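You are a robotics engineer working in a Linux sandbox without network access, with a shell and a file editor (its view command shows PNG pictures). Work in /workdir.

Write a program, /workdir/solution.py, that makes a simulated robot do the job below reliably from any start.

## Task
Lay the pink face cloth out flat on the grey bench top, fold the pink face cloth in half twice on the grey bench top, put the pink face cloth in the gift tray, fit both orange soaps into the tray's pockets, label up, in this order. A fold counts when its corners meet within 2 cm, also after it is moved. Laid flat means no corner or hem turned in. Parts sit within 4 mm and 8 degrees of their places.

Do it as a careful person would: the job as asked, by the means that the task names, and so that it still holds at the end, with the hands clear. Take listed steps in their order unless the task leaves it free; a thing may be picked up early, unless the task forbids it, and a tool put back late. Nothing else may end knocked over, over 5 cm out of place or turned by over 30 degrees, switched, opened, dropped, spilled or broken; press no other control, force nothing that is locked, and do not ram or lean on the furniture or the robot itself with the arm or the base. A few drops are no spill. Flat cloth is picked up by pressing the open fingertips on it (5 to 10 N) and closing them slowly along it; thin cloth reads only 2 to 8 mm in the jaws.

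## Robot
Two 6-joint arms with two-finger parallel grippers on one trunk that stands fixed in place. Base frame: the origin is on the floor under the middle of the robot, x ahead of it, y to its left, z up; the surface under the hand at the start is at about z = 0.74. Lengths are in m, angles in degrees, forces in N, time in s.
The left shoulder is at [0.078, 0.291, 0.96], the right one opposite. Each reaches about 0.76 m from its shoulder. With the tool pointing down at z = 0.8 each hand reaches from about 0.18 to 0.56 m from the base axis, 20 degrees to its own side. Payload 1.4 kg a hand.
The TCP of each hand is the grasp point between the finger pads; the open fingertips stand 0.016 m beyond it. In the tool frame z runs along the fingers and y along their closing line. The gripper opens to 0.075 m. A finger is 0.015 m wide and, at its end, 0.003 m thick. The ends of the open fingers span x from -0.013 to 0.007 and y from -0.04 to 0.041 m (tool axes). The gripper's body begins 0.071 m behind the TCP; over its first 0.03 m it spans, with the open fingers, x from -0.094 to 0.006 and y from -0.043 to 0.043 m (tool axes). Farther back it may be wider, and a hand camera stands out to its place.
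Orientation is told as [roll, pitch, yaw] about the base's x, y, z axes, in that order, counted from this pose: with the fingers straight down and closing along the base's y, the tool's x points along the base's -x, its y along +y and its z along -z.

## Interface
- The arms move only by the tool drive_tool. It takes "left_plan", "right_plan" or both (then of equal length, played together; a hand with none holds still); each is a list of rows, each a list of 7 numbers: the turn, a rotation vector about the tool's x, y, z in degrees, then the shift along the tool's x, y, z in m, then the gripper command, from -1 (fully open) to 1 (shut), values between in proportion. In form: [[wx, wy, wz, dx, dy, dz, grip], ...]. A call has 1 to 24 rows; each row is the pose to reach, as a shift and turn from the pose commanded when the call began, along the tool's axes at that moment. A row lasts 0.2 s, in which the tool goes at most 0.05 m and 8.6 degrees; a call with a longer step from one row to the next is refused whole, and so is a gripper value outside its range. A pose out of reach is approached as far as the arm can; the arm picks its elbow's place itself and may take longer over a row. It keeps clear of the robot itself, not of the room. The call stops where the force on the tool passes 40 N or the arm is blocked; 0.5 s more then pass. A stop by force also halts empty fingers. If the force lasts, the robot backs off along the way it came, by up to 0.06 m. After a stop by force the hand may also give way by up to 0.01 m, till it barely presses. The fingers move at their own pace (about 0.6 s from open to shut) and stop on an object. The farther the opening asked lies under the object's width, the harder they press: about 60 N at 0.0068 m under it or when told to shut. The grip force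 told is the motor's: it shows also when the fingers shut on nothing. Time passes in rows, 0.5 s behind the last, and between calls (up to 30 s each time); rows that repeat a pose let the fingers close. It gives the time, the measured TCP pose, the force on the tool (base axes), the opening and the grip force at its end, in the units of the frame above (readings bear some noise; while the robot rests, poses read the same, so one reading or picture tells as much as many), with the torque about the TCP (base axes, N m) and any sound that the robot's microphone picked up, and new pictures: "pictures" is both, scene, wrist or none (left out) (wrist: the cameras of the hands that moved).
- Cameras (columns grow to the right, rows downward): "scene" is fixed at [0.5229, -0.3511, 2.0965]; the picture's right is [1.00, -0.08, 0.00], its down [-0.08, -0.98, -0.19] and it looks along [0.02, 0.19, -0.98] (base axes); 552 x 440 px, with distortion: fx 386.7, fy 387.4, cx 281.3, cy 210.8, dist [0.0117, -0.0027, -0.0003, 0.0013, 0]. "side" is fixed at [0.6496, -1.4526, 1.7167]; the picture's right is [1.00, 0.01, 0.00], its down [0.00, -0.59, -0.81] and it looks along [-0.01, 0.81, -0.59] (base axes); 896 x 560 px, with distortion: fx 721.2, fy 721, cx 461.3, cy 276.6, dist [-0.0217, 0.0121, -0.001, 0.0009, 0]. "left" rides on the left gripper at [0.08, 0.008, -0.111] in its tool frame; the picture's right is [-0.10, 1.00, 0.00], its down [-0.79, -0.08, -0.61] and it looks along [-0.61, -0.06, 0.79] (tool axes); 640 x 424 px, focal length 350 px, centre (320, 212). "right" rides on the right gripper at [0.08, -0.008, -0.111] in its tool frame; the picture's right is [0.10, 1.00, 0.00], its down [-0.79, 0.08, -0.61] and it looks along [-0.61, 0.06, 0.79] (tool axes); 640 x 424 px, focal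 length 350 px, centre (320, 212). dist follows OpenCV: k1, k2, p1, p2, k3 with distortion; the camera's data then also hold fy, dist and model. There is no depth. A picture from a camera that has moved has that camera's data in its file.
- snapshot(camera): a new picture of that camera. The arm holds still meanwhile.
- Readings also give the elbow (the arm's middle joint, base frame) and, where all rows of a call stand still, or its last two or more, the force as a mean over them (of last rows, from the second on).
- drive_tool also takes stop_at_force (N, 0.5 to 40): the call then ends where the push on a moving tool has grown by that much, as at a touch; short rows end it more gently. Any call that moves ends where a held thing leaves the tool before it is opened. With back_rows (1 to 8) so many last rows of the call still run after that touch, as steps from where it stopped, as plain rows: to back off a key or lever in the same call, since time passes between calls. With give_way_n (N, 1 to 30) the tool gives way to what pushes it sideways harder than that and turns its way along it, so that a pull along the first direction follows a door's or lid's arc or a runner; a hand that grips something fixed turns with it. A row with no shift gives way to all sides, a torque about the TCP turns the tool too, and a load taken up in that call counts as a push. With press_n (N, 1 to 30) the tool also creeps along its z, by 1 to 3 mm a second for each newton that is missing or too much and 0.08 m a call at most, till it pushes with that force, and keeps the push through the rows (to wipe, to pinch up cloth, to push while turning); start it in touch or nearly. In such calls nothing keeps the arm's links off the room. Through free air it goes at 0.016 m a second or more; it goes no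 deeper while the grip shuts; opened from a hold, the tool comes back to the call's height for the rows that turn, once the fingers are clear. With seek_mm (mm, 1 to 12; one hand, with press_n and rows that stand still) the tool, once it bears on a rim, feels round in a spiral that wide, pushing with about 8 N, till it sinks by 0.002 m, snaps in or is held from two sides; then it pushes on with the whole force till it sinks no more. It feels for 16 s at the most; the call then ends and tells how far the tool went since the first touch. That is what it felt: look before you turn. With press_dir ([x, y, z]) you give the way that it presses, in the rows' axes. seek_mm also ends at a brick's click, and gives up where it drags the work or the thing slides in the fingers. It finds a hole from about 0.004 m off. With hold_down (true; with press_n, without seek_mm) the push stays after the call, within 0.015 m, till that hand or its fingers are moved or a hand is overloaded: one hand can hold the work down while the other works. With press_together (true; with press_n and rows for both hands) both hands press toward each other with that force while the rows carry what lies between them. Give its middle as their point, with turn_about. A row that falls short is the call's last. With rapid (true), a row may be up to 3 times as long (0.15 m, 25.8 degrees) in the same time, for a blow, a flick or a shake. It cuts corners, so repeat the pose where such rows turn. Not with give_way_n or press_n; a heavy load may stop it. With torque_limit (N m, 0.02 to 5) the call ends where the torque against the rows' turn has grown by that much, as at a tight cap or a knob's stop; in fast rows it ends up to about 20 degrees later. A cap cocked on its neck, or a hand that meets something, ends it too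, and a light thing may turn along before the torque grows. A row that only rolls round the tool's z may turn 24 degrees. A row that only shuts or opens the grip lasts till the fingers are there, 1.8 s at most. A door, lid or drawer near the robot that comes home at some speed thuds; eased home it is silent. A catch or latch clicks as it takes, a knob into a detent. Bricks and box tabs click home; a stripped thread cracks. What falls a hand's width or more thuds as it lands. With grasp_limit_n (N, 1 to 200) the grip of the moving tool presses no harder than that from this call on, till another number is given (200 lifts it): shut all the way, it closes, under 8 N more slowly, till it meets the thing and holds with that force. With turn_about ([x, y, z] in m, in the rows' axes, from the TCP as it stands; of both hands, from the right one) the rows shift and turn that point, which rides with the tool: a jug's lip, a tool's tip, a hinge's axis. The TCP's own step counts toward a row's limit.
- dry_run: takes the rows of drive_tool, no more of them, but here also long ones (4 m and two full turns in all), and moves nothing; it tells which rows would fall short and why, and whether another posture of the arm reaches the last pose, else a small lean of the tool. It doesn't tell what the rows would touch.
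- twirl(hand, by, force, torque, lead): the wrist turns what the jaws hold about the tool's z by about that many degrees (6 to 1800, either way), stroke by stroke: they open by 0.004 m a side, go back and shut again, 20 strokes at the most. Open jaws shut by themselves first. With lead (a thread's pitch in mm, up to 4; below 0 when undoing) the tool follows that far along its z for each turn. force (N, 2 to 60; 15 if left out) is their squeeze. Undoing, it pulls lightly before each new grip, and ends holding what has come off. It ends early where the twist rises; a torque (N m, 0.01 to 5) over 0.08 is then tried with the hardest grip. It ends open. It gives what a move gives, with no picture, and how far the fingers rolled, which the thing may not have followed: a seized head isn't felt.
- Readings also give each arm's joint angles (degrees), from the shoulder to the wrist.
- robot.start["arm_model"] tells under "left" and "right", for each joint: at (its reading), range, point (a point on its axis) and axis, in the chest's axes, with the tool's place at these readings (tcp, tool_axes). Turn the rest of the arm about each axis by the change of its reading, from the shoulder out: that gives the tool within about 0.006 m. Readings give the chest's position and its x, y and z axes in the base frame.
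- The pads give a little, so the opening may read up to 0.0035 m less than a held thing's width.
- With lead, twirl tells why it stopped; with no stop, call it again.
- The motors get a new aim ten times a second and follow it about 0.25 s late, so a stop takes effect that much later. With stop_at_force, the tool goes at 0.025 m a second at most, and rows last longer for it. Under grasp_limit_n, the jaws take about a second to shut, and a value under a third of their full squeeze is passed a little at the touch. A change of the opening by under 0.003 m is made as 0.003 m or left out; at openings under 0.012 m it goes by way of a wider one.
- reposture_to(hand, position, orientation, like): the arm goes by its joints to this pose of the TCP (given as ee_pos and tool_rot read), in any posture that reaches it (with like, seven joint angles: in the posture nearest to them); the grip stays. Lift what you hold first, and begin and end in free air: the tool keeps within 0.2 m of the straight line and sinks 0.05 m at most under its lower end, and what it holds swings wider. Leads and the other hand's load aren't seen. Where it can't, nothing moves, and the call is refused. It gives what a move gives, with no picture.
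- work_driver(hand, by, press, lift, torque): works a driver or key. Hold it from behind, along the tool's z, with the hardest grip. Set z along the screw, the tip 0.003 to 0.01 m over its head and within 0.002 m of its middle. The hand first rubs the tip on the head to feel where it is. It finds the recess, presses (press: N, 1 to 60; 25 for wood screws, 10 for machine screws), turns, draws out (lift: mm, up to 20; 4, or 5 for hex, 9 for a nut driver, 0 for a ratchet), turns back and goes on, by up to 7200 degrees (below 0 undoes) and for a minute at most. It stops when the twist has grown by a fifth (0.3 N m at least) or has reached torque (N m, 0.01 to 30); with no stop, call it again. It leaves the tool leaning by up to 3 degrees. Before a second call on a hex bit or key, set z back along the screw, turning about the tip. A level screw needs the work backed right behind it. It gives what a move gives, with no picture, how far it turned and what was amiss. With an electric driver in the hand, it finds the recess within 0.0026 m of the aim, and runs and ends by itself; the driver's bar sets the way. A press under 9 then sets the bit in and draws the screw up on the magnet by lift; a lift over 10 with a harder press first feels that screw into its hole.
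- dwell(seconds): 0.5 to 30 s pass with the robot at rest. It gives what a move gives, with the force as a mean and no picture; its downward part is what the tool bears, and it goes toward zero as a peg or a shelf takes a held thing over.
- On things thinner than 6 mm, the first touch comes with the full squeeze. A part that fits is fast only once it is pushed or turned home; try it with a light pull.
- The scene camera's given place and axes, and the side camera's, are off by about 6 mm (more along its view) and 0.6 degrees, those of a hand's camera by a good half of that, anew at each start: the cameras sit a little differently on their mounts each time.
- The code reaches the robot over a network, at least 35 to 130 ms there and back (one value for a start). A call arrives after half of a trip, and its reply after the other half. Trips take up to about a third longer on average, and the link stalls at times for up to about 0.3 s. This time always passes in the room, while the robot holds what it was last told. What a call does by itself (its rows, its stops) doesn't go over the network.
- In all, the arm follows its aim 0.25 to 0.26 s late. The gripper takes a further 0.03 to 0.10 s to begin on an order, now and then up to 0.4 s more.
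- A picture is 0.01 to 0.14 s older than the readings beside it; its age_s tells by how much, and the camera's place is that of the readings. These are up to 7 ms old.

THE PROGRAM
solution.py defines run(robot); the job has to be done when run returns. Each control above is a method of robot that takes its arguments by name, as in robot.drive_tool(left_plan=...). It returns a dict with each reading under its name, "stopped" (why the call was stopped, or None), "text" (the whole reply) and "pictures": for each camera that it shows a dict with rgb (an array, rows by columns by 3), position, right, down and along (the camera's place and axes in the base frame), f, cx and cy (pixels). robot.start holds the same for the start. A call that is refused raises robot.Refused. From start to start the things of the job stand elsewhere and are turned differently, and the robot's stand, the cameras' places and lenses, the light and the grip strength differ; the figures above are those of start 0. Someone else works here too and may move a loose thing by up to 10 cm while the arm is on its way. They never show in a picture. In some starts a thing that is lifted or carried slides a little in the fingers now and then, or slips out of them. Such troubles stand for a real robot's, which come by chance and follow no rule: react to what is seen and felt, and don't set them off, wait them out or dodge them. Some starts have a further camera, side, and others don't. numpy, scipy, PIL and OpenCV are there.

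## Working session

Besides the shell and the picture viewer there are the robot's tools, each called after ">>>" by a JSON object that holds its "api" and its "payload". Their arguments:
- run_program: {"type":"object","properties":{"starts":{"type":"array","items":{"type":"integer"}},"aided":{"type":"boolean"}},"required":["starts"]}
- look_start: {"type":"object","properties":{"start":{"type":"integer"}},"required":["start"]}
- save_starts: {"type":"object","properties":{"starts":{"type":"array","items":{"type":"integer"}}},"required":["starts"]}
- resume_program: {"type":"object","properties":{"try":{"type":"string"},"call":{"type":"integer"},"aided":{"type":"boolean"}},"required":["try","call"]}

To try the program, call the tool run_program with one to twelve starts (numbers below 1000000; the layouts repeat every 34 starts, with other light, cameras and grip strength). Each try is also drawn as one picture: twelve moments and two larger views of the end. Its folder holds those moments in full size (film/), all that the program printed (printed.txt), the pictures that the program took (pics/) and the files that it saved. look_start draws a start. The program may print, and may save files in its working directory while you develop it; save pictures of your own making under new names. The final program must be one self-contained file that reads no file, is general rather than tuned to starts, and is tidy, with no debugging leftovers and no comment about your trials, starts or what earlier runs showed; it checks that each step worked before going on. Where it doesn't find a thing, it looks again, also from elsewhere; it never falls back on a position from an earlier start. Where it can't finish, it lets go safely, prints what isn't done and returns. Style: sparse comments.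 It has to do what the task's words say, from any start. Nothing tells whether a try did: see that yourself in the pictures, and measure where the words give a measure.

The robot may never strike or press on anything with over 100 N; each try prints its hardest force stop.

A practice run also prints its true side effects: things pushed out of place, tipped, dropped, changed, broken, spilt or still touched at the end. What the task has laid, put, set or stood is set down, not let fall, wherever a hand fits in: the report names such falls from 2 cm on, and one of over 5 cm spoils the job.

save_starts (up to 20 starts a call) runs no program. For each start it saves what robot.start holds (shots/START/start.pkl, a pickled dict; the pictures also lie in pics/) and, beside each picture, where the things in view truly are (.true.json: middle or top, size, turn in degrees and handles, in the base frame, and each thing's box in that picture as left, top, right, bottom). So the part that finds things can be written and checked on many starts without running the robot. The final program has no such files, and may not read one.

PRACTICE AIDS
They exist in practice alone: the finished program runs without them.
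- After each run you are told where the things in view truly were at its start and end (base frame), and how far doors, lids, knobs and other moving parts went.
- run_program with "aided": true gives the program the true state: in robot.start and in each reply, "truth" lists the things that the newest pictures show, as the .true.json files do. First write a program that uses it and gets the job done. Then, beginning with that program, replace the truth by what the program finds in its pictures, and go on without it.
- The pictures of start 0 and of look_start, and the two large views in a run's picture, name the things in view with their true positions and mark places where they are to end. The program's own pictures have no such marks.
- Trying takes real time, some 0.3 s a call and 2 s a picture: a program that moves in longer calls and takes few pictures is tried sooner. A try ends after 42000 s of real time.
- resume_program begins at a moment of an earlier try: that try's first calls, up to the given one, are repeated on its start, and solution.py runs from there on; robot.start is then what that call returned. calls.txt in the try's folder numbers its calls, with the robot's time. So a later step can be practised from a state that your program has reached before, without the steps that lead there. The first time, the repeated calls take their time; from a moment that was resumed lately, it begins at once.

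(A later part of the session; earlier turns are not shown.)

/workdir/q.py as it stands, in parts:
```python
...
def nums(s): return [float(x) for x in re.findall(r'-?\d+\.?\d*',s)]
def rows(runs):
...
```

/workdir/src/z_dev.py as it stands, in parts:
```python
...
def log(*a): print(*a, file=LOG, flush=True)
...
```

```bash
cd /workdir; cat q.py; cat src/x50.py; cat src/x38.py; cat mk.sh
```

```text
import re,glob,sys,numpy as np
def nums(s): return [float(x) for x in re.findall(r'-?\d+\.?\d*',s)]
def rows(runs):
  out=[]
  for r in runs:
    for f in sorted(glob.glob(f'runs/{r}_start*/log.txt')):
        c=dict(name=f.split('/')[1].replace('_start','_'),notes=[]); ph=None
        for l in open(f):
            l=l.rstrip().replace('np.float64','')
            if l in('FOLD1','FOLD2','STOW'): ph=l
            if l.startswith(('NOTE','SHAKE','SLIDE')) or 'stopped in' in l: c['notes'].append((ph or '-')[-1]+':'+l.replace('NOTE ','').strip(" |['")[:12])
            if l.startswith('ST '):
                t=l.split()[1]; n=nums(l.split(t)[1].replace('B-A','').replace('C-D',''))
                if t=='fold1': c['f1']=np.array(n[:4])
                elif 'max=' in l and (t=='fold2' or t not in c or t=='stow'): c[t]=np.array(n[:6]); c[t+'m']=n[6]; c[t+'z']=n[7:11]
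            if l.startswith('BED'): c['bed']=nums(l)
            if ph=='STOW' and l.startswith('  pinch'): c['w']=float(re.search(r'w=([\d.]+)',l)[1])*1000; c['ez']=nums(l.split('e=')[1])[2]
            if ph=='STOW' and l.startswith('  gauge'): c['g']=nums(l)
            if ph=='STOW' and l.startswith('  LEVEL'): c['lev']=nums(l)[1:]
        out.append(c)
  return out
f=lambda v:' '.join(f'{int(round(x)):3d}' for x in v)
if __name__=='__main__':
  R=rows(sys.argv[1:])
  for c in R:
    if 'stow' in c: print(c['name'],'f1',f(c['f1']),'|f2',f(c['fold2']),f"m{c['fold2m']:.0f}",'|d',f(c['stow']-c['fold2']),f"M{c['stowm']:.0f}",'|held',f(c['held']),f"w{c['w']:.1f} ez{c['ez']:.0f} ar{c['bed'][4]:.3f}",*c['notes'])
    else: print(c['name'],'f1',f(c.get('f1',[])),'|f2',f(c.get('fold2',[])),*c['notes'])
  S=[c for c in R if 'stow' in c and c['stowm']<35]
  for k,v in (('f1',[c['f1'] for c in S]),('f2',[c['fold2'] for c in S]),('d',[c['stow']-c['fold2'] for c in S]),('fin',[c['stow'] for c in S]),('bed',[c['bed'][:4] for c in S])):
    print(k.ljust(4),np.round(np.mean(v,0),1).tolist(),np.round(np.std(v,0),1).tolist())
  v=np.array([c['stow'] for c in S]); CD=v[:,2:4]-v[:,4:6]; CB=v[:,2:4]-v[:,0:2]
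  print('fin CD',CD.mean(0).round(1),CD.std(0).round(1),'CB',CB.mean(0).round(1),CB.std(0).round(1),'ok',sum(c['stowm']<=20 for c in S),'of',len(R))
def watch(self, down, end, bite):
    rig, w = self.rig, end.inward; self.spine = w
    B = np.array([w, left_of(w)])
    def shot(tag):
        dev_state(tag, w, left_of(w))
        if 'pink face cloth' not in TRUTH: return
        c = TRUTH['pink face cloth']; true = level_pose(TRUTH['wooden gift tray']['centre'], 0.772, TRUTH['wooden gift tray']['yaw']); b = points_of(true, BED)
        pts = [(np.r_[B @ (np.array(p[:2]) - b[:2]), p[2] - 0.745] * 1000).round().astype(int).tolist() for p in c['corners']]
        log('HULL', tag, sorted(pts, key=lambda p: bearing(np.array(p[:2]) - np.mean(pts, 0)[:2]) % 360), 'tip', (B @ (tips(*rig.pose('right'))[:2] - b[:2]) * 1000).round())
    for k, stop in enumerate(DESCENT[1:-2]):
        down(stop, step=0.012, pictures='wrist'); shot(f'd{k + 1}')
    down(*DESCENT[-2:], step=0.01, hold=1, pictures='wrist'); shot('down')
    self.unroll({'right': end}, LEVEL + BED_LEVEL, bite + 0.012, draw=DRAW); rig.stay(['right'], pictures='wrist'); shot('up')
VAR['watch'] = watch
LEVEL = 0.015
real_run=run
def run(robot):
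    dev_reply(robot.start); VAR['cap']=CAP
    Soaps.fill=lambda self:None
    put=Cloth.put_in
    def put_in(self, outline):
        if not outline.is_folded(0.5,0.5): return outline
        VAR['cap']=CAP+80; put(self, outline); raise TimeoutError
    Cloth.put_in=put_in
    try: real_run(robot)
    except TimeoutError: pass
    except Exception: log('  | EXC',traceback.format_exc()[-600:])
    log('END',NOW[0],dev_misfit())
CAP=240
#!/bin/sh
cd /workdir; cat src/a_base.py src/b_vision.py src/c_rig.py $(ls src/d_*.py 2>/dev/null) src/e_cloth.py $(ls src/f_*.py 2>/dev/null) src/z_dev.py keys.py "$@" > solution.py
```

```bash
cd /workdir; for s in 820 826 818 830 817; do echo == $s; sed -n '/^FOLD1/,/^FOLD2/p' runs/077_start$s/log.txt | grep -v "^  |\|carry\|sight" | cut -c1-200; done
```

```text
== 820
FOLD1
  touch   t=70 l p=[0.308 0.274 0.762] e=[-1.3  1.2  2.1] rot=[ 12. -14. -88.] F=[-1.  1. 11.] w=0.0479 ff=0.0
  touch   t=70 r p=[0.315 0.039 0.76 ] e=[-10.   -5.    0.9] rot=[-10. -17.  98.] F=[-0. -1.  8.] w=0.0476 ff=0.2
  level left 0.7 -0.8
  level right 0.1 -1.8
  touch   t=73 l p=[0.315 0.273 0.76 ] e=[ 2.  -0.5  2.9] rot=[ -2. -14. -85.] F=[-1. -2. 11.] w=0.0479 ff=0.1
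  touch   t=73 r p=[0.332 0.044 0.758] e=[2.9 0.1 2.4] rot=[  2. -18.  94.] F=[0. 1. 8.] w=0.0476 ff=0.1
  gauge l in=2.0 side=-1.6 level=2.5
  gauge r in=0.9 side=0.0 level=1.5
  LEVEL l layers=1 bench=1.7 step=1.7 trim=-2.8
  LEVEL r layers=1 bench=0.7 step=1.2 trim=-3.4
  pinch   t=77 l p=[0.335 0.273 0.758] e=[-0.5 -1.9  2.4] rot=[  8. -14. -88.] F=[-6.  0. 12.] w=0.0048 ff=13.4
  pinch   t=77 r p=[0.352 0.05  0.757] e=[-0.3  4.5  2.4] rot=[ -8. -19.  97.] F=[-5. -3.  8.] w=0.0037 ff=52.9
BITE left 38 -24 0.0048
BITE right 37 22 0.0037
  ASIDE 6 [8. 3.] 3
TR lay L tip [331, 230, 61] C [324, 249, 67] D [453, 280, 4] sh [-16, 16] | R tip [347, 11, 59] B [346, -3, 64] A [478, 14, 3] sh [-1, 14] top 78
  ASIDE 3 [8. 7.] 7
  SPAN [np.float64(135.2), np.float64(146.0)] 0
TR lay L tip [367, 233, 69] C [359, 251, 75] D [453, 280, 4] sh [-16, 20] | R tip [394, 12, 68] B [393, -3, 73] A [478, 14, 3] sh [2, 18] top 87
  ASIDE 2 [10.  7.] 9
  SPAN [np.float64(134.2), np.float64(138.9)] 0
TR lay L tip [369, 237, 68] C [362, 256, 74] D [453, 280, 4] sh [-17, 22] | R tip [405, 17, 68] B [403, 3, 73] A [478, 14, 3] sh [3, 20] top 86
  ASIDE -1 [12.  5.] 8
  SPAN [np.float64(124.3), np.float64(132.1)] 0
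TR lay L tip [400, 239, 45] C [393, 258, 51] D [453, 280, 4] sh [-18, 21] | R tip [434, 17, 42] B [431, 3, 47] A [478, 14, 3] sh [5, 19] top 62
  ASIDE -2 [12.  9.] 10
  SPAN [np.float64(123.9), np.float64(131.7)] 0
TR lay L tip [397, 240, 40] C [390, 258, 46] D [453, 280, 4] sh [-18, 23] | R tip [442, 22, 36] B [442, 6, 40] A [478, 14, 3] sh [5, 21] top 57
LOOK t=108/327 area=0.51 angles=[97, 98, 88, 98] open=0.5 top=0.764 oc=[[0.451, 0.303, 0.743], [0.458, 0.3, 0.755], [0.482, 0.04, 0.752], [0.468, 0.043, 0.743]]
ST fold1 B-A[14, -4] C-D[7, -4] z [3, 12, 15, 3] A [470, 9] D [472, 269] top 24 t=108
FOLD2
== 826
FOLD1
  touch   t=103 l p=[0.304 0.277 0.761] e=[-4.9  0.6  2.2] rot=[ 12. -14. -87.] F=[-0.  1. 10.] w=0.048 ff=0.1
  touch   t=103 r p=[0.318 0.055 0.763] e=[-4.4 -2.9  3.4] rot=[-11. -21. 100.] F=[ 1.  0. 10.] w=0.0476 ff=0.1
  level left 0.9 -1.0
  level right 2.3 1.6
  touch   t=106 l p=[0.312 0.278 0.76 ] e=[0.3 1.4 3.1] rot=[ -2. -14. -84.] F=[ 0. -1.  9.] w=0.048 ff=0.0
  touch   t=106 r p=[0.328 0.058 0.761] e=[ 1.9 -1.2  2.9] rot=[  2. -22.  95.] F=[-1. -1.  8.] w=0.0476 ff=0.1
  gauge l in=0.4 side=-0.6 level=2.6
  gauge r in=-1.0 side=1.9 level=1.5
  LEVEL l layers=1 bench=1.5 step=1.8 trim=-2.6
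  LEVEL r layers=1 bench=4.1 step=1.6 trim=-2.9
  pinch   t=109 l p=[0.332 0.279 0.758] e=[-0.4 -1.5  2.5] rot=[  8. -14. -87.] F=[-5. -0. 12.] w=0.0035 ff=51.1
  pinch   t=109 r p=[0.342 0.058 0.76 ] e=[-6.4 -1.   2.3] rot=[ -7. -22.  99.] F=[-6. -4.  9.] w=0.0066 ff=15.4
BITE left 36 -22 0.0035
BITE right 35 24 0.0066
  ASIDE 6 [6. 1.] 2
TR lay L tip [340, 230, 61] C [329, 252, 65] D [465, 276, 3] sh [-13, 8] | R tip [346, 18, 64] B [348, -4, 65] A [481, 8, 3] sh [-3, 13] top 75
  ASIDE 3 [2. 3.] 3
  SPAN [np.float64(132.3), np.float64(139.7)] 0
TR lay L tip [387, 232, 70] C [376, 254, 74] D [465, 276, 3] sh [-13, 8] | R tip [405, 17, 70] B [407, -3, 71] A [481, 8, 3] sh [0, 14] top 84
  ASIDE 3 [2. 2.] 2
  SPAN [np.float64(131.7), np.float64(137.5)] 0
TR lay L tip [387, 232, 70] C [377, 254, 74] D [465, 276, 3] sh [-13, 8] | R tip [408, 17, 70] B [410, -2, 71] A [481, 8, 3] sh [0, 14] top 84
  ASIDE -1 [1. 2.] 1
  SPAN [np.float64(126.5), np.float64(133.7)] 0
TR lay L tip [408, 231, 44] C [399, 254, 49] D [465, 275, 3] sh [-15, 7] | R tip [436, 18, 48] B [437, -2, 48] A [482, 8, 3] sh [2, 13] top 59
  ASIDE -3 [ 3. -1.] 0
  SPAN [np.float64(126.2), np.float64(130.7)] 0
TR lay L tip [410, 232, 40] C [400, 254, 45] D [464, 275, 3] sh [-16, 6] | R tip [444, 17, 41] B [445, -3, 42] A [483, 8, 3] sh [4, 12] top 55
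LOOK t=140/396 area=0.49 angles=[100, 93, 98, 96] open=0.5 top=0.766 oc=[[0.433, 0.317, 0.743], [0.416, 0.308, 0.748], [0.497, 0.059, 0.755], [0.487, 0.065, 0.743]]
ST fold1 B-A[9, -7] C-D[-18, -7] z [3, 15, 8, 3] A [491, 18] D [464, 274] top 26 t=140
FOLD2
== 818
FOLD1
  touch   t=103 l p=[0.325 0.252 0.761] e=[-12.6   1.2   0.9] rot=[ 10. -14. -91.] F=[-4.  2. 18.] w=0.0476 ff=0.5
  touch   t=103 r p=[0.33  0.03  0.764] e=[-6.4 -7.2  2.8] rot=[-11. -14.  94.] F=[1. 0. 9.] w=0.0482 ff=0.0
  level left 0.4 -0.3
  level right 1.8 2.4
  touch   t=106 l p=[0.344 0.25  0.761] e=[ 3.  -0.7  3.4] rot=[ -2. -14. -89.] F=[-0. -1. 12.] w=0.0475 ff=0.1
  touch   t=106 r p=[0.341 0.036 0.763] e=[ 1.1 -1.2  3.1] rot=[  2. -16.  90.] F=[-3. -2.  8.] w=0.0482 ff=0.1
  gauge l in=-0.3 side=-6.6 level=2.7
  gauge r in=2.3 side=0.8 level=2.4
  LEVEL l layers=1 bench=2.2 step=1.9 trim=-2.5
  LEVEL r layers=1 bench=4.9 step=1.8 trim=-2.6
  pinch   t=110 l p=[0.356 0.249 0.76 ] e=[-8.2 -0.5  3.7] rot=[  6. -14. -91.] F=[-7.  1. 16.] w=0.0042 ff=50.2
  pinch   t=110 r p=[0.354 0.036 0.761] e=[-6.9  0.1  2.7] rot=[ -7. -16.  93.] F=[-6. -5.  9.] w=0.0046 ff=50.0
BITE left 36 -28 0.0042
BITE right 38 23 0.0046
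  ASIDE 24 [-20. -17.] -5
TR lay L tip [358, 227, 60] C [347, 257, 60] D [472, 267, 9] sh [17, -14] | R tip [353, 21, 64] B [353, 6, 75] A [469, 0, 3] sh [5, -1] top 75
  ASIDE 19 [-16. -16.] -11
  SPAN [np.float64(128.8), np.float64(139.2)] 0
TR lay L tip [401, 223, 69] C [391, 252, 70] D [472, 267, 9] sh [12, -19] | R tip [394, 14, 71] B [394, 0, 83] A [469, 0, 3] sh [6, -7] top 83
  ASIDE 21 [-17. -16.] -11
  SPAN [np.float64(124.1), np.float64(137.2)] 0
TR lay L tip [399, 215, 71] C [388, 247, 70] D [472, 267, 9] sh [14, -19] | R tip [397, 10, 72] B [397, -4, 82] A [469, 0, 3] sh [5, -7] top 82
  ASIDE 18 [-14. -16.] -11
  SPAN [np.float64(120.1), np.float64(129.2)] 0
TR lay L tip [417, 218, 45] C [406, 248, 45] D [472, 267, 9] sh [11, -19] | R tip [421, 10, 48] B [422, -5, 59] A [469, 0, 3] sh [5, -6] top 59
  ASIDE 19 [-15. -16.] -10
  SPAN [np.float64(119.9), np.float64(128.0)] 0
TR lay L tip [413, 220, 41] C [402, 249, 42] D [472, 267, 9] sh [12, -19] | R tip [425, 12, 44] B [425, -2, 55] A [469, 0, 3] sh [5, -6] top 55
LOOK t=139/419 area=0.53 angles=[95, 114, 96, 95] open=0.51 top=0.763 oc=[[0.496, 0.264, 0.744], [0.507, 0.252, 0.754], [0.465, -0.002, 0.745], [0.464, 0.01, 0.743]]
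ST fold1 B-A[1, -12] C-D[11, -12] z [3, 5, 14, 4] A [464, 5] D [500, 259] top 23 t=139
FOLD2
== 830
FOLD1
  touch   t=74 l p=[0.313 0.253 0.761] e=[-11.8   1.7   2.1] rot=[ 10. -13. -92.] F=[-3.  2. 18.] w=0.0485 ff=0.1
  touch   t=74 r p=[0.319 0.028 0.763] e=[-6.9 -4.9  1.3] rot=[-10. -13.  93.] F=[2. 1. 9.] w=0.0475 ff=0.0
  level left 1.5 -1.2
  level right 0.3 1.4
  touch   t=76 l p=[0.328 0.252 0.76 ] e=[0.4 0.9 3.5] rot=[ -2. -14. -89.] F=[-1. -1. 11.] w=0.0482 ff=0.1
  touch   t=76 r p=[0.331 0.032 0.763] e=[ 1.3 -0.5  3.8] rot=[  2. -14.  90.] F=[-0.  0.  8.] w=0.0474 ff=0.1
  gauge l in=-0.4 side=-0.1 level=2.9
  gauge r in=3.0 side=0.3 level=3.2
  LEVEL l layers=1 bench=1.3 step=2.1 trim=-2.3
  LEVEL r layers=1 bench=3.9 step=2.3 trim=-2.0
  pinch   t=80 l p=[0.348 0.25  0.758] e=[-0.6 -1.9  2.9] rot=[  8. -14. -92.] F=[-5.  0. 14.] w=0.0036 ff=57.9
  pinch   t=80 r p=[0.343 0.033 0.761] e=[-8.1  1.   2.9] rot=[ -7. -14.  92.] F=[-6. -5. 10.] w=0.0056 ff=12.2
BITE left 35 -22 0.0036
BITE right 39 23 0.0056
  ASIDE -2 [58.  6.] 10
TR lay L tip [338, 229, 61] C [326, 251, 68] D [455, 283, 3] sh [-3, -1] | R tip [337, 19, 63] B [331, -1, 64] A [473, 16, 3] sh [16, 10] top 78
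  ASIDE -4 [10.  4.] 6
  SPAN [np.float64(137.9), np.float64(136.9)] 0
TR lay L tip [376, 241, 68] C [366, 263, 75] D [455, 283, 3] sh [-6, -6] | R tip [402, 27, 71] B [396, 7, 71] A [473, 16, 3] sh [15, 6] top 84
  ASIDE -4 [8. 4.] 4
  SPAN [np.float64(132.3), np.float64(136.3)] 0
TR lay L tip [382, 235, 68] C [371, 260, 75] D [455, 283, 3] sh [-6, -7] | R tip [405, 24, 71] B [398, 4, 71] A [473, 16, 3] sh [15, 5] top 85
  ASIDE -3 [11.  2.] 6
  SPAN [np.float64(121.8), np.float64(128.0)] 0
TR lay L tip [411, 235, 44] C [399, 258, 52] D [455, 283, 3] sh [-6, -5] | R tip [432, 22, 47] B [426, 2, 48] A [473, 16, 3] sh [14, 6] top 61
  ASIDE -4 [11.  2.] 5
  SPAN [np.float64(122.6), np.float64(127.0)] 0
TR lay L tip [409, 237, 39] C [399, 260, 47] D [455, 283, 3] sh [-7, -6] | R tip [434, 24, 43] B [428, 3, 43] A [473, 16, 3] sh [14, 6] top 56
LOOK t=107/312 area=0.51 angles=[96, 109, 90, 95] open=0.5 top=0.762 oc=[[0.465, 0.282, 0.743], [0.476, 0.269, 0.755], [0.466, 0.01, 0.756], [0.469, 0.024, 0.743]]
ST fold1 B-A[-3, -14] C-D[11, -13] z [3, 16, 15, 3] A [469, 21] D [469, 279] top 22 t=107
FOLD2
== 817
FOLD1
  touch   t=85 l p=[0.309 0.244 0.761] e=[-2.9  1.  -1.5] rot=[ 11. -13. -89.] F=[-0.  2. 10.] w=0.0481 ff=0.0
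  touch   t=85 r p=[0.308 0.017 0.766] e=[-9.1 -7.2 -0.4] rot=[-10. -12.  96.] F=[1. 1. 8.] w=0.0485 ff=0.0
  level left -2.6 -1.5
  level right -1.3 3.7
  touch   t=88 l p=[0.317 0.243 0.759] e=[ 2.  -0.6  2.8] rot=[ -2. -14. -86.] F=[-1. -1. 11.] w=0.0481 ff=0.1
  touch   t=88 r p=[0.322 0.024 0.763] e=[ 1.6 -0.2  2.1] rot=[  2. -14.  93.] F=[-0.  1.  9.] w=0.0485 ff=0.1
  gauge l in=2.1 side=1.3 level=2.2
  gauge r in=3.0 side=-0.3 level=1.6
  LEVEL l layers=1 bench=1.0 step=1.4 trim=-3.2
  LEVEL r layers=1 bench=6.2 step=0.8 trim=-3.8
  pinch   t=91 l p=[0.33  0.243 0.757] e=[-7.9 -0.5  2.3] rot=[  6. -14. -88.] F=[-6.  1. 14.] w=0.0052 ff=11.8
  pinch   t=91 r p=[0.339 0.025 0.762] e=[-4.7 -0.3  2.3] rot=[ -6. -14.  95.] F=[-6. -5.  9.] w=0.0048 ff=54.0
BITE left 38 -21 0.0052
BITE right 39 22 0.0048
  ASIDE 18 [ -9. -20.] -4
TR lay L tip [329, 204, 58] C [325, 220, 76] D [464, 228, 6] sh [-4, -20] | R tip [335, -3, 63] B [339, -32, 71] A [468, -39, 5] sh [-8, -4] top 76
  ASIDE 13 [-11. -18.] -11
  SPAN [np.float64(135.2), np.float64(140.2)] 0
TR lay L tip [373, 201, 66] C [368, 217, 83] D [464, 228, 6] sh [-5, -27] | R tip [385, -10, 74] B [387, -36, 82] A [469, -39, 5] sh [-4, -10] top 87
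  ASIDE 10 [-14. -19.] -13
  SPAN [np.float64(127.7), np.float64(136.2)] 0
TR lay L tip [376, 195, 67] C [371, 213, 84] D [464, 228, 6] sh [-6, -29] | R tip [391, -15, 74] B [392, -42, 83] A [470, -39, 5] sh [-3, -13] top 85
  ASIDE 4 [-13. -22.] -16
  SPAN [np.float64(127.6), np.float64(132.7)] 0
TR lay L tip [398, 192, 43] C [392, 209, 60] D [462, 226, 6] sh [-7, -32] | R tip [415, -19, 48] B [416, -45, 56] A [474, -40, 5] sh [3, -15] top 61
  ASIDE -4 [-16. -24.] -20
  SPAN [np.float64(127.6), np.float64(131.2)] 0
TR lay L tip [400, 189, 38] C [395, 208, 56] D [460, 226, 6] sh [-9, -36] | R tip [425, -23, 44] B [426, -48, 53] A [479, -41, 5] sh [9, -19] top 56
LOOK t=120/374 area=0.53 angles=[102, 106, 85, 96] open=0.52 top=0.759 oc=[[0.493, -0.015, 0.743], [0.489, -0.027, 0.749], [0.464, 0.228, 0.749], [0.455, 0.242, 0.746]]
ST fold1 B-A[-5, -12] C-D[8, -14] z [3, 9, 9, 6] A [491, -42] D [468, 217] top 19 t=120
FOLD2
```

```bash
cd /workdir; sed -n 288,496p src/e_cloth.py
```

```text
            else:
                places = {h: c.xy + 0.02 * c.inward for h, c in ends.items()}
                options = {h: grasps(h, places[h] + self.shift[h], across(c.inward), 40) for h, c in ends.items()}
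            for hand in HANDS:
                xy, z = self.lay_stop(hand, 0, 0)
                finals = [tool(yaw_of(R) + square, 12) for _, R in options[hand]]
                options[hand] = [o for o, R in zip(options[hand], finals)
                                 if abs(wrap(yaw_of(R) - bearing(xy - base_of(hand)[:2]))) < 106]
            found = pair_of_grasps(places, options, 0.025)
            if found:
                cost, turns = found
                spots = {h: Spot(places[h] + 0.016 * inward, c.xy, turns[h], inward) if by_edge
                         else Spot(places[h], c.xy, turns[h]) for h, c in ends.items()}
                cost = (0.2 * cost + 0.1 * abs(square) + 0.5 * max(abs(square) - 68, 0)
                        + (0 if by_edge else 15 + 20 * (pair[0] is b)))
                yield cost, spots, {h: tool(yaw_of(turns[h]) + square, 12) for h in HANDS}

    def hang_and_lay(self, outline, spots, turns):
        """Lift a hem till the cloth hangs free, then draw it down flat toward the robot."""
        log('LAY', 'corner' if spots['left'].inward is None else 'edge', *[s.mark.round(2) for s in spots.values()])  #DEV

        def ways(*stops):
            return {h: [self.lay_stop(h, share * x, z) for x, z in stops] for h in HANDS}

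        share = 1.0
        while share > 0.75 and max(norm(way[0][0] + self.shift[h] - base_of(h)[:2])
                                   for h, way in ways((0.34, 0)).items()) > 0.73:
            share -= 0.02

        self.tried += [s.mark for s in spots.values()]
        if not (self.pinch(outline.points, spots, 0.044)
                and self.carry({h: [(s.at, 0.04)] for h, s in spots.items()}, {h: s.R for h, s in spots.items()})):
            return
        # A thick hold may be a crease and not a corner: it is used only when met for the second time.
        doubled = [h for h in spots if self.rig.width(h) > 0.0056]
        if doubled and not self.doubled:
            log('NOTE doubled')  #DEV
            self.doubled = [spots[h].mark for h in doubled]
            return
        self.doubled = 2 * [self.place(0, SIGN[h] * CLOTH / 2) for h in doubled]
        if self.carry(ways((0.15, 0.2), (0.26, 0.31), (0.34, 0.295)), turns, 0.03, hold=3):
            self.carry(ways((0.34, 0.275), (0.34, 0.275), (0.25, 0.24), (0.16, 0.165), (0.095, 0.09), (0.06, 0.055),
                            (0.035, 0.032), (0.015, 0.017), (0, 0.008)), turns, 0.12, rapid=True)

    def drags_to_bring(self, outline, a, b):
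        """Drags by either end of a hem, costed by how well it then lies for both hands."""
        drags = []
        for corner, other, sign in ((a, b, 1), (b, a, -1)):
            for x in np.arange(0.0, 0.26, 0.03):
                for y in np.arange(-0.13, 0.2, 0.03):
                    to = self.place(x, y)
                    swing, buckle = swing_of(corner.xy, outline.centre, to)
                    if buckle < 20 and norm(to - corner.xy) > 0.05:
                        end = to + rz(math.radians(swing))[:2, :2] @ (other.xy - corner.xy)
                        cost = (norm(to - self.place(0.04, 0.13 * sign)) ** 2
                                + norm(end - self.place(0.04, -0.13 * sign)) ** 2
                                + 20 * min((end - self.near) @ self.ahead + 0.03, 0) ** 2)
                        drags.append((cost + 0.01 * self.staleness(corner.xy) + 0.001 * buckle, corner, to))
        return drags

    def drags_to_open(self, outline):
        """Long outward drags, by the corners that look most like the cloth's own."""
        drags = []
        for corner in outline.corners:
            for x, y, cost in ((-0.03, 0.12, 0), (-0.03, 0.04, 3), (0, -0.12, 15), (0.24, 0.17, 45), (0.2, -0.1, 55)):
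                to = self.place(x, y)
                way = to - corner.xy
                if norm(way) > 0.08:
                    cost += (2 * max(corner.angle - 100, 0) + 15 * self.staleness(corner.xy)
                             + 20 * unit(way) @ corner.inward + 250 * (corner.xy - outline.centre) @ self.ahead
                             + 200 * max(0.23 - norm(way), 0) + 1.5 * swing_of(corner.xy, outline.centre, to)[1])
                    drags.append((cost, corner, to))
        return drags

    def within_reach(self, drags):
        """For each corner its cheapest drag that a hand can make: (hand, spot, where to)."""
        options, done = {}, set()
        for _, corner, to in sorted(drags, key=lambda d: d[0]):
            at = corner.xy + 0.02 * corner.inward
            if corner not in options:
                options[corner] = [(*o, h) for h in HANDS
                                   for o in grasps(h, at + self.shift[h], across(corner.inward), 60)[:1]]
            usable = [o for o in options[corner] if norm(to - base_of(o[2])[:2]) < 0.62]
            if usable and corner not in done:
                done.add(corner)
                _, R, hand = min(usable, key=lambda o: o[0])
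                yield hand, Spot(at, corner.xy, R), to

    def drag(self, outline, hand, spot, to):
        self.tried.append(spot.mark)
        log('PULL', hand, spot.mark, to)  #DEV
        if self.pinch(outline.points, {hand: spot}, 0.044, 3):
            way, azimuth = to - spot.mark, bearing(to - base_of(hand)[:2])
            yaw = wrap(yaw_of(spot.R) - azimuth) + swing_of(spot.mark, outline.centre, to)[0]
            if self.carry({hand: [(spot.at + 0.15 * way, 0.04)]}, {hand: spot.R}, 0.03):
                self.doubled = []
                self.carry({hand: [(spot.at + 0.9 * way, 0.025), (spot.at + way, 0.007)]},
                           {hand: tool(azimuth + np.clip(yaw, -95, 95))}, 0.03)

    def shake_out(self, outline):
        """Lift the cloth by one point till it hangs free, and draw it down over the work area."""
        holds = []
        for corner, depth in itertools.product(outline.corners, (0.025, 0.045, 0.07)):
            at = corner.xy + depth * corner.inward
            inside, outside = -self.overhang(at), (abs(self.in_tray(at)) - TRAY[:2]).max()
            for hand in HANDS if max(inside, outside) > 0.033 else ():
                holds += [(cost + 600 * depth + 25 * self.staleness(corner.xy), hand, Spot(at, corner.xy, R), inside > 0)
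                          for cost, R in grasps(hand, at + self.shift[hand], across(corner.inward), 60)[:1]]
        if not holds:
            raise Failed('no hand can pinch the cloth')
        _, hand, spot, on_bed = min(holds, key=lambda h: h[0])
        log('SHAKE', hand, spot.at, on_bed)  #DEV
        self.tried.append(spot.mark)
        self.doubled = []
        base, near = base_of(hand)[:2], self.place(0, 0.05 * SIGN[hand] - 0.03)
        far = near + 0.22 * self.ahead
        far = base + min(norm(far - base), 0.62) * unit(far - base)
        turn = {hand: tool(bearing(far - base))}
        if (self.pinch(outline.points, {hand: spot}, 0.044, 3, level=BED_LEVEL * on_bed)
                and self.carry({hand: [(spot.at, 0.1)]}, {hand: spot.R})
                and self.carry({hand: [(spot.at, 0.33), (far, 0.4)]}, turn, 0.035, hold=4)):
            self.carry({hand: [(far, 0.3), ((far + near) / 2, 0.1), (near, 0.025), (near, 0.007)]}, turn, 0.035)

    def moves(self, outline):
        """The moves that may spread the cloth further, the best first."""
        hems = self.hems(outline) if outline.area > 0.56 * CLOTH ** 2 else []
        holds = [(doubt + cost, *hold) for doubt, *hem in hems[:4] for cost, *hold in self.hem_holds(*hem)]
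        log('  holds', [round(h[0]) for h in holds], [round(h[0]) for h in hems])  #DEV
        for cost, *hold in sorted(holds, key=lambda h: h[0])[:3]:
            if cost < hems[0][0] + 55:
                yield self.hang_and_lay, *hold
        for drags in [self.drags_to_bring(outline, *hem[1:]) for hem in hems[:1]] + [self.drags_to_open(outline)]:
            for drag in self.within_reach(drags):
                yield self.drag, *drag
        yield self.shake_out,

    def spread(self, outline, tangled):
        """Work on the cloth till it lies flat where both hands can fold it."""
        stuck, best, idle = 0, 0.0, 6 * tangled
        for _ in range(40):
            if outline.is_flat() and self.near_corners(outline):
                return outline
            if outline.area > best + 0.002:
                best, idle = outline.area, idle * (not best)
            if idle > 5 or self.touches_tray(outline):
                moves, best, idle = [(self.shake_out,)], 0.0, -1
            else:
                moves = list(itertools.islice(self.moves(outline), stuck // 2 + 1))
            move, *details = moves[stuck // 2 % len(moves)]
            before, outline = outline, self.attempt(move, outline, *details)
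            stuck, idle = stuck + 1 if outline.is_like(before) else 0, idle + 1
        raise Failed('the cloth does not lie flat')

    # Folding

    def frame_of(self, outline, ahead=None):
        """The outline's corners, near left, near right, far right, far left, and its axes."""
        quad = outline.quad()
        quad = np.roll(quad, -int(np.argmin((quad + np.roll(quad, -1, 0)) @ (self.ahead if ahead is None else ahead))), 0)
        return quad, unit(quad[2] + quad[3] - quad[0] - quad[1]), unit(quad[0] + quad[3] - quad[1] - quad[2])

    def steady(self, hand, *poses, least=-12):
        """Orientations of one pitch for the fingertips at places (xy, yaw, roll), or None."""
        for pitch in sorted(range(least, 45, 2), key=abs):
            turns = [tool(yaw, pitch, roll) for _, yaw, roll in poses]
            places = [xy + self.shift[hand] for xy, *_ in poses]
            if all(reaches(hand, over(xy + k * unit(xy - base_of(hand)[:2]), z, R), R)
                   for xy, R in zip(places, turns) for k, z in ((-0.006, -0.02), (0.012, 0), (0.012, 0.04))):
                return turns
        return None

    def near_corners(self, outline):
        """The pinches for the first fold, if the flat cloth lies well for it."""
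        quad, u, v = self.frame_of(outline)
        if norm((quad[0] + quad[1]) / 2 - self.near) > 0.07 or u @ self.ahead < 0.95:
            return None
        spots = {}
        for hand, corner in zip(HANDS, quad):
            s = SIGN[hand]
            at, yaw = corner - s * 0.022 * v + 0.036 * u, bearing(-s * v)
            turns = self.steady(hand, (at - 0.019 * u, yaw, s * 5), (corner - s * 0.022 * v + 0.13 * u, yaw, 0), least=14)
            if not turns:
                return None
            spots[hand] = Spot(at, corner, turns[1], u, 0.003)
        return spots

    def unroll(self, pins, level, width, rock=0.0, sweep=0.0, draw=0.0):
        """Undo a pinch: one finger pins the layers down while the other lets their edge out.

        The pinning finger leaves by a `sweep` over the edge, which lays it down if it still stands.
        """
        def stop(spot, w, z, out):
            xy, *rest = spot.stop(w, z, rock * w)
            return xy + (draw * np.clip((w - 0.014) / 0.035, 0, 1) - out * sweep) * spot.inward, *rest

        def stops(*steps):
            return {h: [stop(s, w, self.floor[h] + level + z, out) for w, z, out in steps] for h, s in pins.items()}

        widths = np.linspace(0.014, width, math.ceil((width - 0.014) / 0.009) + 1)
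        self.carry(stops(*[(w, 0, 0) for w in widths]), hold=1)
        dev_phase(self, 'open', len(pins) % 2 + 1)  #DEV
        self.carry(stops((width, 0.009, 0), (width, 0.018, 0.1), (width, 0.025, 0.8), (width, 0.047, 1)))
        dev_phase(self, 'swept', len(pins) % 2 + 1)  #DEV

    def spans(self, hands, way, layers):
        """The length of the fold's lower part as each hand sees it, or None."""
        spans = []
        for hand in hands:
            out = left_of(way) * SIGN[hand]
```

```bash
cd /workdir; grep HULL runs/077_*/log.txt | grep "d2\|d3\|down\| up" | sed 's/runs.077_start//; s/.log.txt:HULL//' | cut -c1-150; cat j2.py
```

```text
817 d2 [[65, 69, 15], [-25, 51, 81], [20, -53, 46], [59, -60, 43]] tip [ 29. -15.]
817 d3 [[68, 61, 4], [-40, 34, 51], [-11, -58, 108], [61, -72, 21]] tip [  9. -35.]
817 down [[59, 58, 9], [-61, 35, 29], [-26, -83, 33], [60, -76, 20]] tip [-19. -50.]
817 up [[59, 58, 10], [-63, 48, 18], [-67, -77, 14], [55, -74, 23]] tip [-56. -51.]
818 d2 [[3, 76, 116], [-36, 37, 85], [42, -67, 42], [64, -58, 52]] tip [ 32. -23.]
818 d3 [[58, 59, 6], [-29, 58, 79], [-11, -49, 98], [67, -66, 12]] tip [ 13. -36.]
818 down [[54, 50, 14], [-63, 36, 40], [-30, -81, 38], [70, -75, 9]] tip [-15. -58.]
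818 up [[54, 50, 15], [-64, 43, 35], [-69, -87, 5], [69, -75, 11]] tip [-55. -54.]
820 d2 [[74, 67, 18], [-24, 45, 78], [-30, 3, 50], [69, -51, 16]] tip [ 36. -22.]
820 d3 [[67, 73, 20], [-38, 38, 45], [5, -64, 76], [80, -53, 13]] tip [ 16. -35.]
820 down [[58, 58, 17], [-54, 35, 27], [-22, -86, 40], [70, -63, 14]] tip [-11. -58.]
820 up [[58, 56, 16], [-56, 45, 24], [-54, -90, 3], [69, -64, 14]] tip [-48. -56.]
822 d2 [[57, 77, 9], [-48, 37, 73], [4, -45, 112], [65, -55, 9]] tip [ 20. -11.]
822 d3 [[56, 77, 10], [-65, 24, 40], [-14, -57, 83], [75, -54, 12]] tip [  2. -25.]
822 down [[38, 68, 18], [-73, 6, 5], [-28, -86, 46], [73, -58, 13]] tip [-16. -50.]
822 up [[38, 69, 14], [-75, 28, 25], [-60, -87, 6], [74, -57, 14]] tip [-57. -49.]
824 d2 [[52, 74, 11], [-36, 45, 96], [-37, 0, 67], [62, -54, 33]] tip [ 24. -25.]
824 d3 [[50, 72, 4], [-52, 31, 60], [-12, -59, 102], [65, -60, 6]] tip [  4. -41.]
824 down [[48, 64, 9], [-74, 31, 23], [-41, -77, 56], [67, -68, 7]] tip [-26. -58.]
824 up [[48, 64, 10], [-75, 43, 27], [-77, -70, 23], [67, -68, 7]] tip [-63. -58.]
826 d2 [[72, 76, 15], [-13, 69, 92], [12, -36, 129], [65, -55, 22]] tip [ 33. -17.]
826 d3 [[78, 73, 15], [-29, 54, 55], [-6, -50, 98], [76, -58, 15]] tip [ 14. -30.]
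826 down [[63, 61, 18], [-54, 32, 27], [-28, -75, 66], [73, -66, 15]] tip [-10. -53.]
826 up [[63, 61, 18], [-57, 43, 23], [-60, -80, 4], [66, -73, 10]] tip [-52. -52.]
827 d2 [[61, 64, 10], [-31, 57, 78], [-38, 6, 69], [68, -62, 38]] tip [ 29. -20.]
827 d3 [[65, 64, 8], [-41, 49, 44], [-2, -52, 79], [73, -67, 16]] tip [ 12. -30.]
827 down [[59, 51, 19], [-56, 50, 27], [-35, -74, 38], [66, -81, 12]] tip [-22. -56.]
827 up [[59, 51, 19], [-56, 55, 20], [-75, -63, 6], [65, -80, 12]] tip [-58. -52.]
829 d2 [[74, 63, 15], [-29, 51, 72], [-36, 4, 51], [65, -56, 28]] tip [ 33. -22.]
829 d3 [[66, 62, 19], [-44, 36, 46], [-10, -53, 106], [64, -67, 9]] tip [ 12. -45.]
829 down [[61, 55, 14], [-60, 50, 26], [-39, -63, 59], [62, -73, 11]] tip [-19. -53.]
829 up [[60, 55, 15], [-58, 56, 23], [-76, -71, 3], [63, -72, 9]] tip [-55. -61.]
830 d2 [[69, 64, 7], [-23, 54, 91], [9, -38, 133], [65, -61, 37]] tip [ 34. -25.]
830 d3 [[71, 62, 4], [-38, 45, 57], [-12, -52, 99], [65, -68, 7]] tip [ 12. -40.]
830 down [[68, 46, 12], [-54, 36, 34], [-38, -74, 64], [67, -80, 3]] tip [-15. -60.]
830 up [[68, 46, 13], [-55, 44, 34], [-74, -76, 12], [67, -80, 3]] tip [-56. -58.]
832 d2 [[63, 64, 19], [-29, 45, 92], [-42, 4, 54], [72, -54, 36]] tip [ 28. -26.]
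832 d3 [[66, 70, 15], [-43, 34, 48], [-13, -53, 103], [74, -60, 13]] tip [ 11. -42.]
832 down [[57, 61, 13], [-60, 39, 26], [-43, -73, 63], [71, -69, 14]] tip [-22. -59.]
832 up [[57, 57, 13], [-62, 47, 22], [-66, -76, 15], [66, -73, 13]] tip [-61. -55.]
836 d2 [[46, 74, 3], [-43, 39, 85], [-43, -2, 56], [74, -48, 38]] tip [ 25. -17.]
836 d3 [[51, 76, 15], [-52, 39, 47], [-11, -48, 98], [70, -52, 8]] tip [  5. -32.]
836 down [[48, 68, 8], [-68, 45, 32], [-45, -63, 55], [66, -62, 7]] tip [-23. -52.]
836 up [[48, 68, 8], [-69, 55, 24], [-74, -62, 16], [66, -62, 8]] tip [-59. -50.]
839 d2 [[60, 79, 6], [-29, 42, 86], [20, -38, 123], [83, -48, 29]] tip [ 33. -19.]
839 d3 [[60, 78, 5], [-42, 37, 54], [2, -51, 91], [85, -50, 4]] tip [ 14. -33.]
839 down [[59, 65, 11], [-58, 27, 33], [-20, -76, 59], [84, -63, 3]] tip [-12. -57.]
839 up [[59, 66, 12], [-63, 42, 29], [-61, -77, 12], [82, -64, 6]] tip [-51. -57.]
import numpy as np
from q import rows
from scipy.optimize import minimize
np.set_printoptions(suppress=True,precision=1,linewidth=150)
F=[];D=[]
for r in ['056','057','058','062','063','068','074','075']:
    R=[c for c in rows([r]) if 'fold2' in c and c['fold2m']<33]
    if not R: continue
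    f=np.array([c['fold2'] for c in R]); F.append(f-f.mean(0))
    S=[c for c in R if 'stow' in c and abs(c['stow']-c['fold2']).max()<22]
    if S: d=np.array([c['stow']-c['fold2'] for c in S]); D.append(d-d.mean(0))
F=np.vstack(F);D=np.vstack(D); print(len(F),F.std(0),len(D),D.std(0))
print(np.corrcoef(F.T).round(2)*10)
rng=np.random.default_rng(0); N=20000
def g(M): return rng.multivariate_normal(np.zeros(6),np.cov(M.T),N)
e2,e3=g(F),g(D)
def mx(P,mode):
    P=np.concatenate([np.zeros((len(P),1,2)),P.reshape(-1,3,2)],1)
    pr=[(0,1),(1,2),(2,3),(0,3)]+([(0,2),(1,3)] if mode=='all' else [])
    return np.max([np.linalg.norm(P[:,i]-P[:,j],axis=1) for i,j in pr],0)
mean=np.array([-11,0,-11,0,0,0.])
al=np.array([1,0,1,0,1,0]); ac=1-al; sw=[1,0,3,2,5,4]
for name,e in (('f2 only',e2),('now',e2+e3),('swapped stow',e2+e3[:,sw]),('half stow',e2+e3/2),('half f2',e2/2+e3),('no f2 across',e2*al+e3),('no f2 along',e2*ac+e3),('both .7',.7*(e2+e3)),('both .5',.5*(e2+e3)),('half along both',(e2+e3)*(ac+al/2)),('swapped, half f2 along',e2*(ac+al/2)+e3[:,sw])):
    print(name.ljust(25),[float(np.mean(mx(mean+e,m)<20.3).round(2)) for m in('all','adj')])
```

```bash
cd /workdir; cat k1.py; python3 - <<'E'
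from q import rows
import numpy as np
np.set_printoptions(suppress=True,precision=1,linewidth=150)
for r in ['056','057','058','060','061','062','063','068','069','070','071','072','073','074','075','077']:
    R=[c for c in rows([r]) if 'f1' in c and abs(c['f1']).max()<40]
    if R:
        f=np.array([c['f1'] for c in R]); print(r,len(R),f.mean(0),f.std(0))
E
```

```text
import re,glob,sys,numpy as np
np.set_printoptions(suppress=True,precision=2,linewidth=190)
def nums(s): return [float(x) for x in re.findall(r'-?\d+\.?\d*',s)]
def folds(runs):
  out=[]
  for r in runs:
    for f in sorted(glob.glob(f'runs/{r}_start*/log.txt')):
        c=None
        for l in open(f):
            l=l.replace('np.float64','')
            if l.startswith('FOLD1'): c=dict(name=f.split('/')[1],run=r,span=[],aside=[],bite=[],tr=[],w=[])
            if c is None: continue
            if l.startswith('  SPAN'): c['span'].append(nums(l)[:2] if 'None' not in l else [np.nan]*2)
            if l.startswith('  ASIDE'): c['aside'].append(nums(l))
            if l.startswith('BITE'): c['bite'].append(nums(l))
            if l.startswith('TR lay'): c['tr'].append(nums(l))
            if l.startswith('ST fold1'):
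                if 'B-A' in l and len(c['span'])==4:
                    n=nums(l[8:].replace('B-A','').replace('C-D','')); c['f1']=np.array(n[:4]); c['z']=n[4:8]; out.append(c)
                c=None
  return out
if __name__=='__main__':
  F=folds(sys.argv[1:])
  for c in F:
    Bu,Bv,Cu,Cv=c['f1']; sp=np.array(c['span']); c['m'],c['s'],c['v']=(Bu+Cu)/2,(Bu-Cu)/2,(Bv+Cv)/2
    t=np.array(c['tr'])  # Ltip3 C3 D3 sh2 Rtip3 B3 A3 sh2 top
    lat=((t[:,4]-t[:,7])+(t[:,15]-t[:,18]))/2; sl=((t[:,14]-t[:,17])-(t[:,3]-t[:,6]))/2; mm=((t[:,14]-t[:,17])+(t[:,3]-t[:,6]))/2
    print(c['name'][-7:],f"m{c['m']:5.1f} s{c['s']:5.1f} v{c['v']:6.1f} | dspan",(sp[:,0]-sp[:,1]).round().astype(int),'mspan',sp.mean(1).round().astype(int),'| true lat',lat.round().astype(int),'sl',sl.round().astype(int),'m',mm[-3:].round().astype(int))
056 12 [ -4.8 -10.8   1.5 -13.4] [5.  4.9 5.8 2.6]
057 12 [ -1.7 -12.3   2.2 -14. ] [4.5 3.1 3.8 3.2]
058 11 [  0.7 -14.3   8.5 -18.2] [5.5 4.4 7.5 3.4]
060 12 [  1.2 -11.7   7.3 -14.4] [3.6 3.6 5.5 2.5]
061 12 [  1.5 -11.6   4.2 -13.4] [5.6 5.1 7.6 6. ]
062 11 [  1.1 -12.5   7.5 -17.8] [3.7 2.8 4.3 2.6]
063 12 [ -0.8 -11.8   5.2 -15.2] [4.3 3.  5.6 4.9]
068 12 [  2.2 -12.4   8.2 -15.2] [4.8 3.3 6.1 2.3]
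074 12 [  4.   -8.5   2.3 -11.3] [5.1 3.8 3.2 3.1]
075 12 [  1.  -12.8   4.2 -12.5] [4.9 5.2 7.4 3.8]
077 12 [  0.8 -11.2   2.1 -11.7] [6.  3.3 7.6 3.1]
```

```bash
cd /workdir; python3 - <<'E'
import glob,re,numpy as np
from q import nums
np.set_printoptions(suppress=True,precision=1,linewidth=150)
T={}
for f in sorted(glob.glob('runs/077_start*/log.txt')):
    c={}
    for l in open(f):
        if l.startswith('ST ') and 'max=' in l:
            t=l.split()[1]; n=nums(l.replace('np.float64','').split(t,1)[1]); c[t]=np.array(n[:6]+n[7:11])
    for t in c: T.setdefault(t,[]).append(np.r_[c[t][:6]-c['fold2'][:6],c[t][6:]])
for t,v in T.items(): print(t.ljust(6),np.mean(v,0),np.std(v,0)[:6])
E
sed -n '/^STOW/,$p' runs/077_start822/log.txt | cut -c1-170; ls runs/077_start822/pics | tail -30
```

```text
fold2  [ 0.   0.   0.   0.   0.   0.   3.   8.7 20.7 23.5] [0. 0. 0. 0. 0. 0.]
held   [  5.7  -0.8  -4.    0.4 -16.4  -1.9   6.2  15.2  28.2  40.1] [5.9 1.6 8.  2.7 7.3 1.9]
d1     [  6.3  -1.9  -3.2  -1.1 -15.8  -4.6 130.7 140.8 153.7 165.9] [6.  3.1 8.2 3.5 7.1 2.8]
d2     [  6.2  -1.8  -3.2  -0.8 -15.9  -4.7 100.5 110.8 123.7 135.8] [5.8 3.2 8.4 3.5 7.2 2.9]
d3     [  6.2  -1.8  -3.2  -0.8 -15.8  -4.4  70.1  80.2  93.  105.4] [5.8 2.9 8.4 3.5 7.2 2.9]
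d4     [  6.2  -1.8  -3.2  -0.9 -15.9  -4.8  47.5  57.7  70.5  82.8] [6.2 3.3 8.6 3.8 7.5 3.1]
down   [  7.7  -1.8  -0.2  -1.1 -11.2  -5.   30.5  41.8  55.5  67.5] [6.4 3.1 8.  3.5 7.5 2.5]
up     [ 0.7  0.1 -1.5 -1.2  0.2 -8.5  8.   9.4 18.7 28.6] [3.2 2.5 4.  3.1 4.2 2.1]
stow   [ 0.7  0.1 -1.5 -1.2  0.2 -8.5  8.   9.4 18.7 28.6] [3.2 2.5 4.  3.1 4.2 2.1]
STOW
  plans [(62, 2, 0), (10, 2, 180), (13, 12, 270)]
  tray [17.097 -4.524 -6.276] {'rough': 0.93, 'tray': [0.41, 1.0, 1.0, 1.0, 1.0, 1.0, 1.0, 1.0, 1.0, 1.0]}
  sight right [20.  3.] [-25.  -1.] 0.94
  sight right [-3.  1.] [-5.  2.] 0.95
  touch   t=218 r p=[0.431 0.03  0.768] e=[-6.1 -2.3 -2.7] rot=[15. -1.  2.] F=[1. 1. 3.] w=0.0718 ff=0.2
  level right -3.8 1.3
  touch   t=222 r p=[0.43  0.033 0.767] e=[-7.4 -1.3  5.1] rot=[ 5. -1.  2.] F=[ 5.  3. 11.] w=0.0715 ff=0.2
  sight right [0. 3.] [-8.  3.] 0.91
  gauge r in=-4.5 side=7.9 level=12.6
  LEVEL r layers=4 bench=3.8 step=10.3 trim=1.0
  pinch   t=226 r p=[0.428 0.057 0.764] e=[-0.3 -1.9  9.7] rot=[41.  0.  1.] F=[-4. -6. 16.] w=0.0109 ff=58.3
ST held B[5, -8] C[1, -5] D[1, -7] max=9 z [5, 15, 24, 38] A [33, -468] top 45 t=227
  carry   t=230 r p=[0.429 0.089 0.932] e=[ 1.4  0.3 -1.1] rot=[41. -2.  0.] F=[ 0. -1. -4.] w=0.0103 ff=57.6
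  carry   t=234 r p=[ 0.511 -0.255  0.942] e=[-4.5  2.2 -3.5] rot=[ 40.  -3. -77.] F=[ 7. -0. -1.] w=0.0098 ff=55.2
  tray now [ 0.193  0.043 -1.852] {'rough': 0.72, 'tray': (0.72, 0.533959847210538)}
  carry   t=237 r p=[ 0.507 -0.255  0.883] e=[ -8.3   1.7 -12.3] rot=[ 38.  -2. -78.] F=[0. 1. 3.] w=0.0098 ff=54.7
ST d1 B[7, -15] C[3, -10] D[3, -14] max=16 z [109, 127, 137, 151] A [434, -373] top 151 t=237
HULL d1 [[46, 77, 29], [-42, 35, 101], [10, -43, 141], [63, -54, 36]] tip [26. -9.]
  carry   t=238 r p=[ 0.501 -0.258  0.853] e=[ -8.1   3.2 -11.9] rot=[ 38.  -2. -78.] F=[1. 1. 3.] w=0.0098 ff=55.4
ST d2 B[7, -15] C[3, -10] D[3, -15] max=16 z [79, 98, 108, 122] A [428, -375] top 122 t=238
HULL d2 [[57, 77, 9], [-48, 37, 73], [4, -45, 112], [65, -55, 9]] tip [ 20. -11.]
  carry   t=240 r p=[ 0.486 -0.276  0.824] e=[ -7.5   4.3 -10. ] rot=[ 39.  -2. -78.] F=[1. 1. 4.] w=0.0098 ff=55.3
ST d3 B[7, -14] C[4, -10] D[4, -14] max=16 z [50, 69, 79, 93] A [410, -389] top 93 t=240
HULL d3 [[56, 77, 10], [-65, 24, 40], [-14, -57, 83], [75, -54, 12]] tip [  2. -25.]
  carry   t=241 r p=[ 0.466 -0.292  0.801] e=[ -8.6   4.7 -10.1] rot=[ 39.  -1. -78.] F=[0. 2. 4.] w=0.0098 ff=54.8
ST d4 B[7, -15] C[4, -11] D[4, -15] max=16 z [27, 45, 55, 69] A [387, -399] top 70 t=241
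HULL d4 [[42, 75, 11], [-77, 25, 6], [-37, -70, 60], [68, -56, 16]] tip [-21. -37.]
  carry   t=243 r p=[ 0.475 -0.304  0.793] e=[8.4 2.1 2.4] rot=[ 33.  -2. -78.] F=[-5.  1.  3.] w=0.0097 ff=54.8
ST down B[8, -14] C[5, -9] D[7, -14] max=16 z [22, 39, 50, 64] A [391, -415] top 65 t=243
HULL down [[38, 68, 18], [-73, 6, 5], [-28, -86, 46], [73, -58, 13]] tip [-16. -50.]
  carry   t=245 r p=[ 0.443 -0.31   0.788] e=[ 2.1  1.9 -0.5] rot=[  8.  -2. -78.] F=[-4. -0.  1.] w=0.0658 ff=0.2
  carry   t=247 r p=[ 0.444 -0.31   0.839] e=[3.3 1.6 3.7] rot=[  9.  -2. -78.] F=[-1. -0. -4.] w=0.0658 ff=0.0
ST up B[-9, -3] C[-9, -1] D[13, -11] max=25 z [8, 11, 18, 32] A [376, -429] top 49 t=248
HULL up [[38, 69, 14], [-75, 28, 25], [-60, -87, 6], [74, -57, 14]] tip [-57. -49.]
LOOK t=252/821 area=0.27 angles=[103, 100, 113, 104] open=0.26 top=0.789 oc=[[0.471, -0.351, 0.772], [0.447, -0.346, 0.758], [0.448, -0.348, 0.751], [0.456, -0.343, 0.748
ST stow B[-9, -3] C[-9, -1] D[13, -11] max=25 z [8, 11, 18, 32] A [376, -429] top 49 t=252
BED along -86.0 72.0 across -90.0 73.0 area 0.27 overhang -0.008 tray [ 0.466 -0.253]
END 251.6  tray [0.459, -0.257] -167.0
164_left.json
164_left.png
177_scene.json
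177_scene.png
179_right.json
179_right.png
181_right.json
181_right.png
187_right.json
187_right.png
192_right.json
192_right.png
195_right.json
195_right.png
200_scene.json
200_scene.png
202_right.json
202_right.png
204_right.json
204_right.png
206_right.json
206_right.png
208_right.json
208_right.png
210_right.json
210_right.png
216_right.json
216_right.png
220_scene.json
220_scene.png
```

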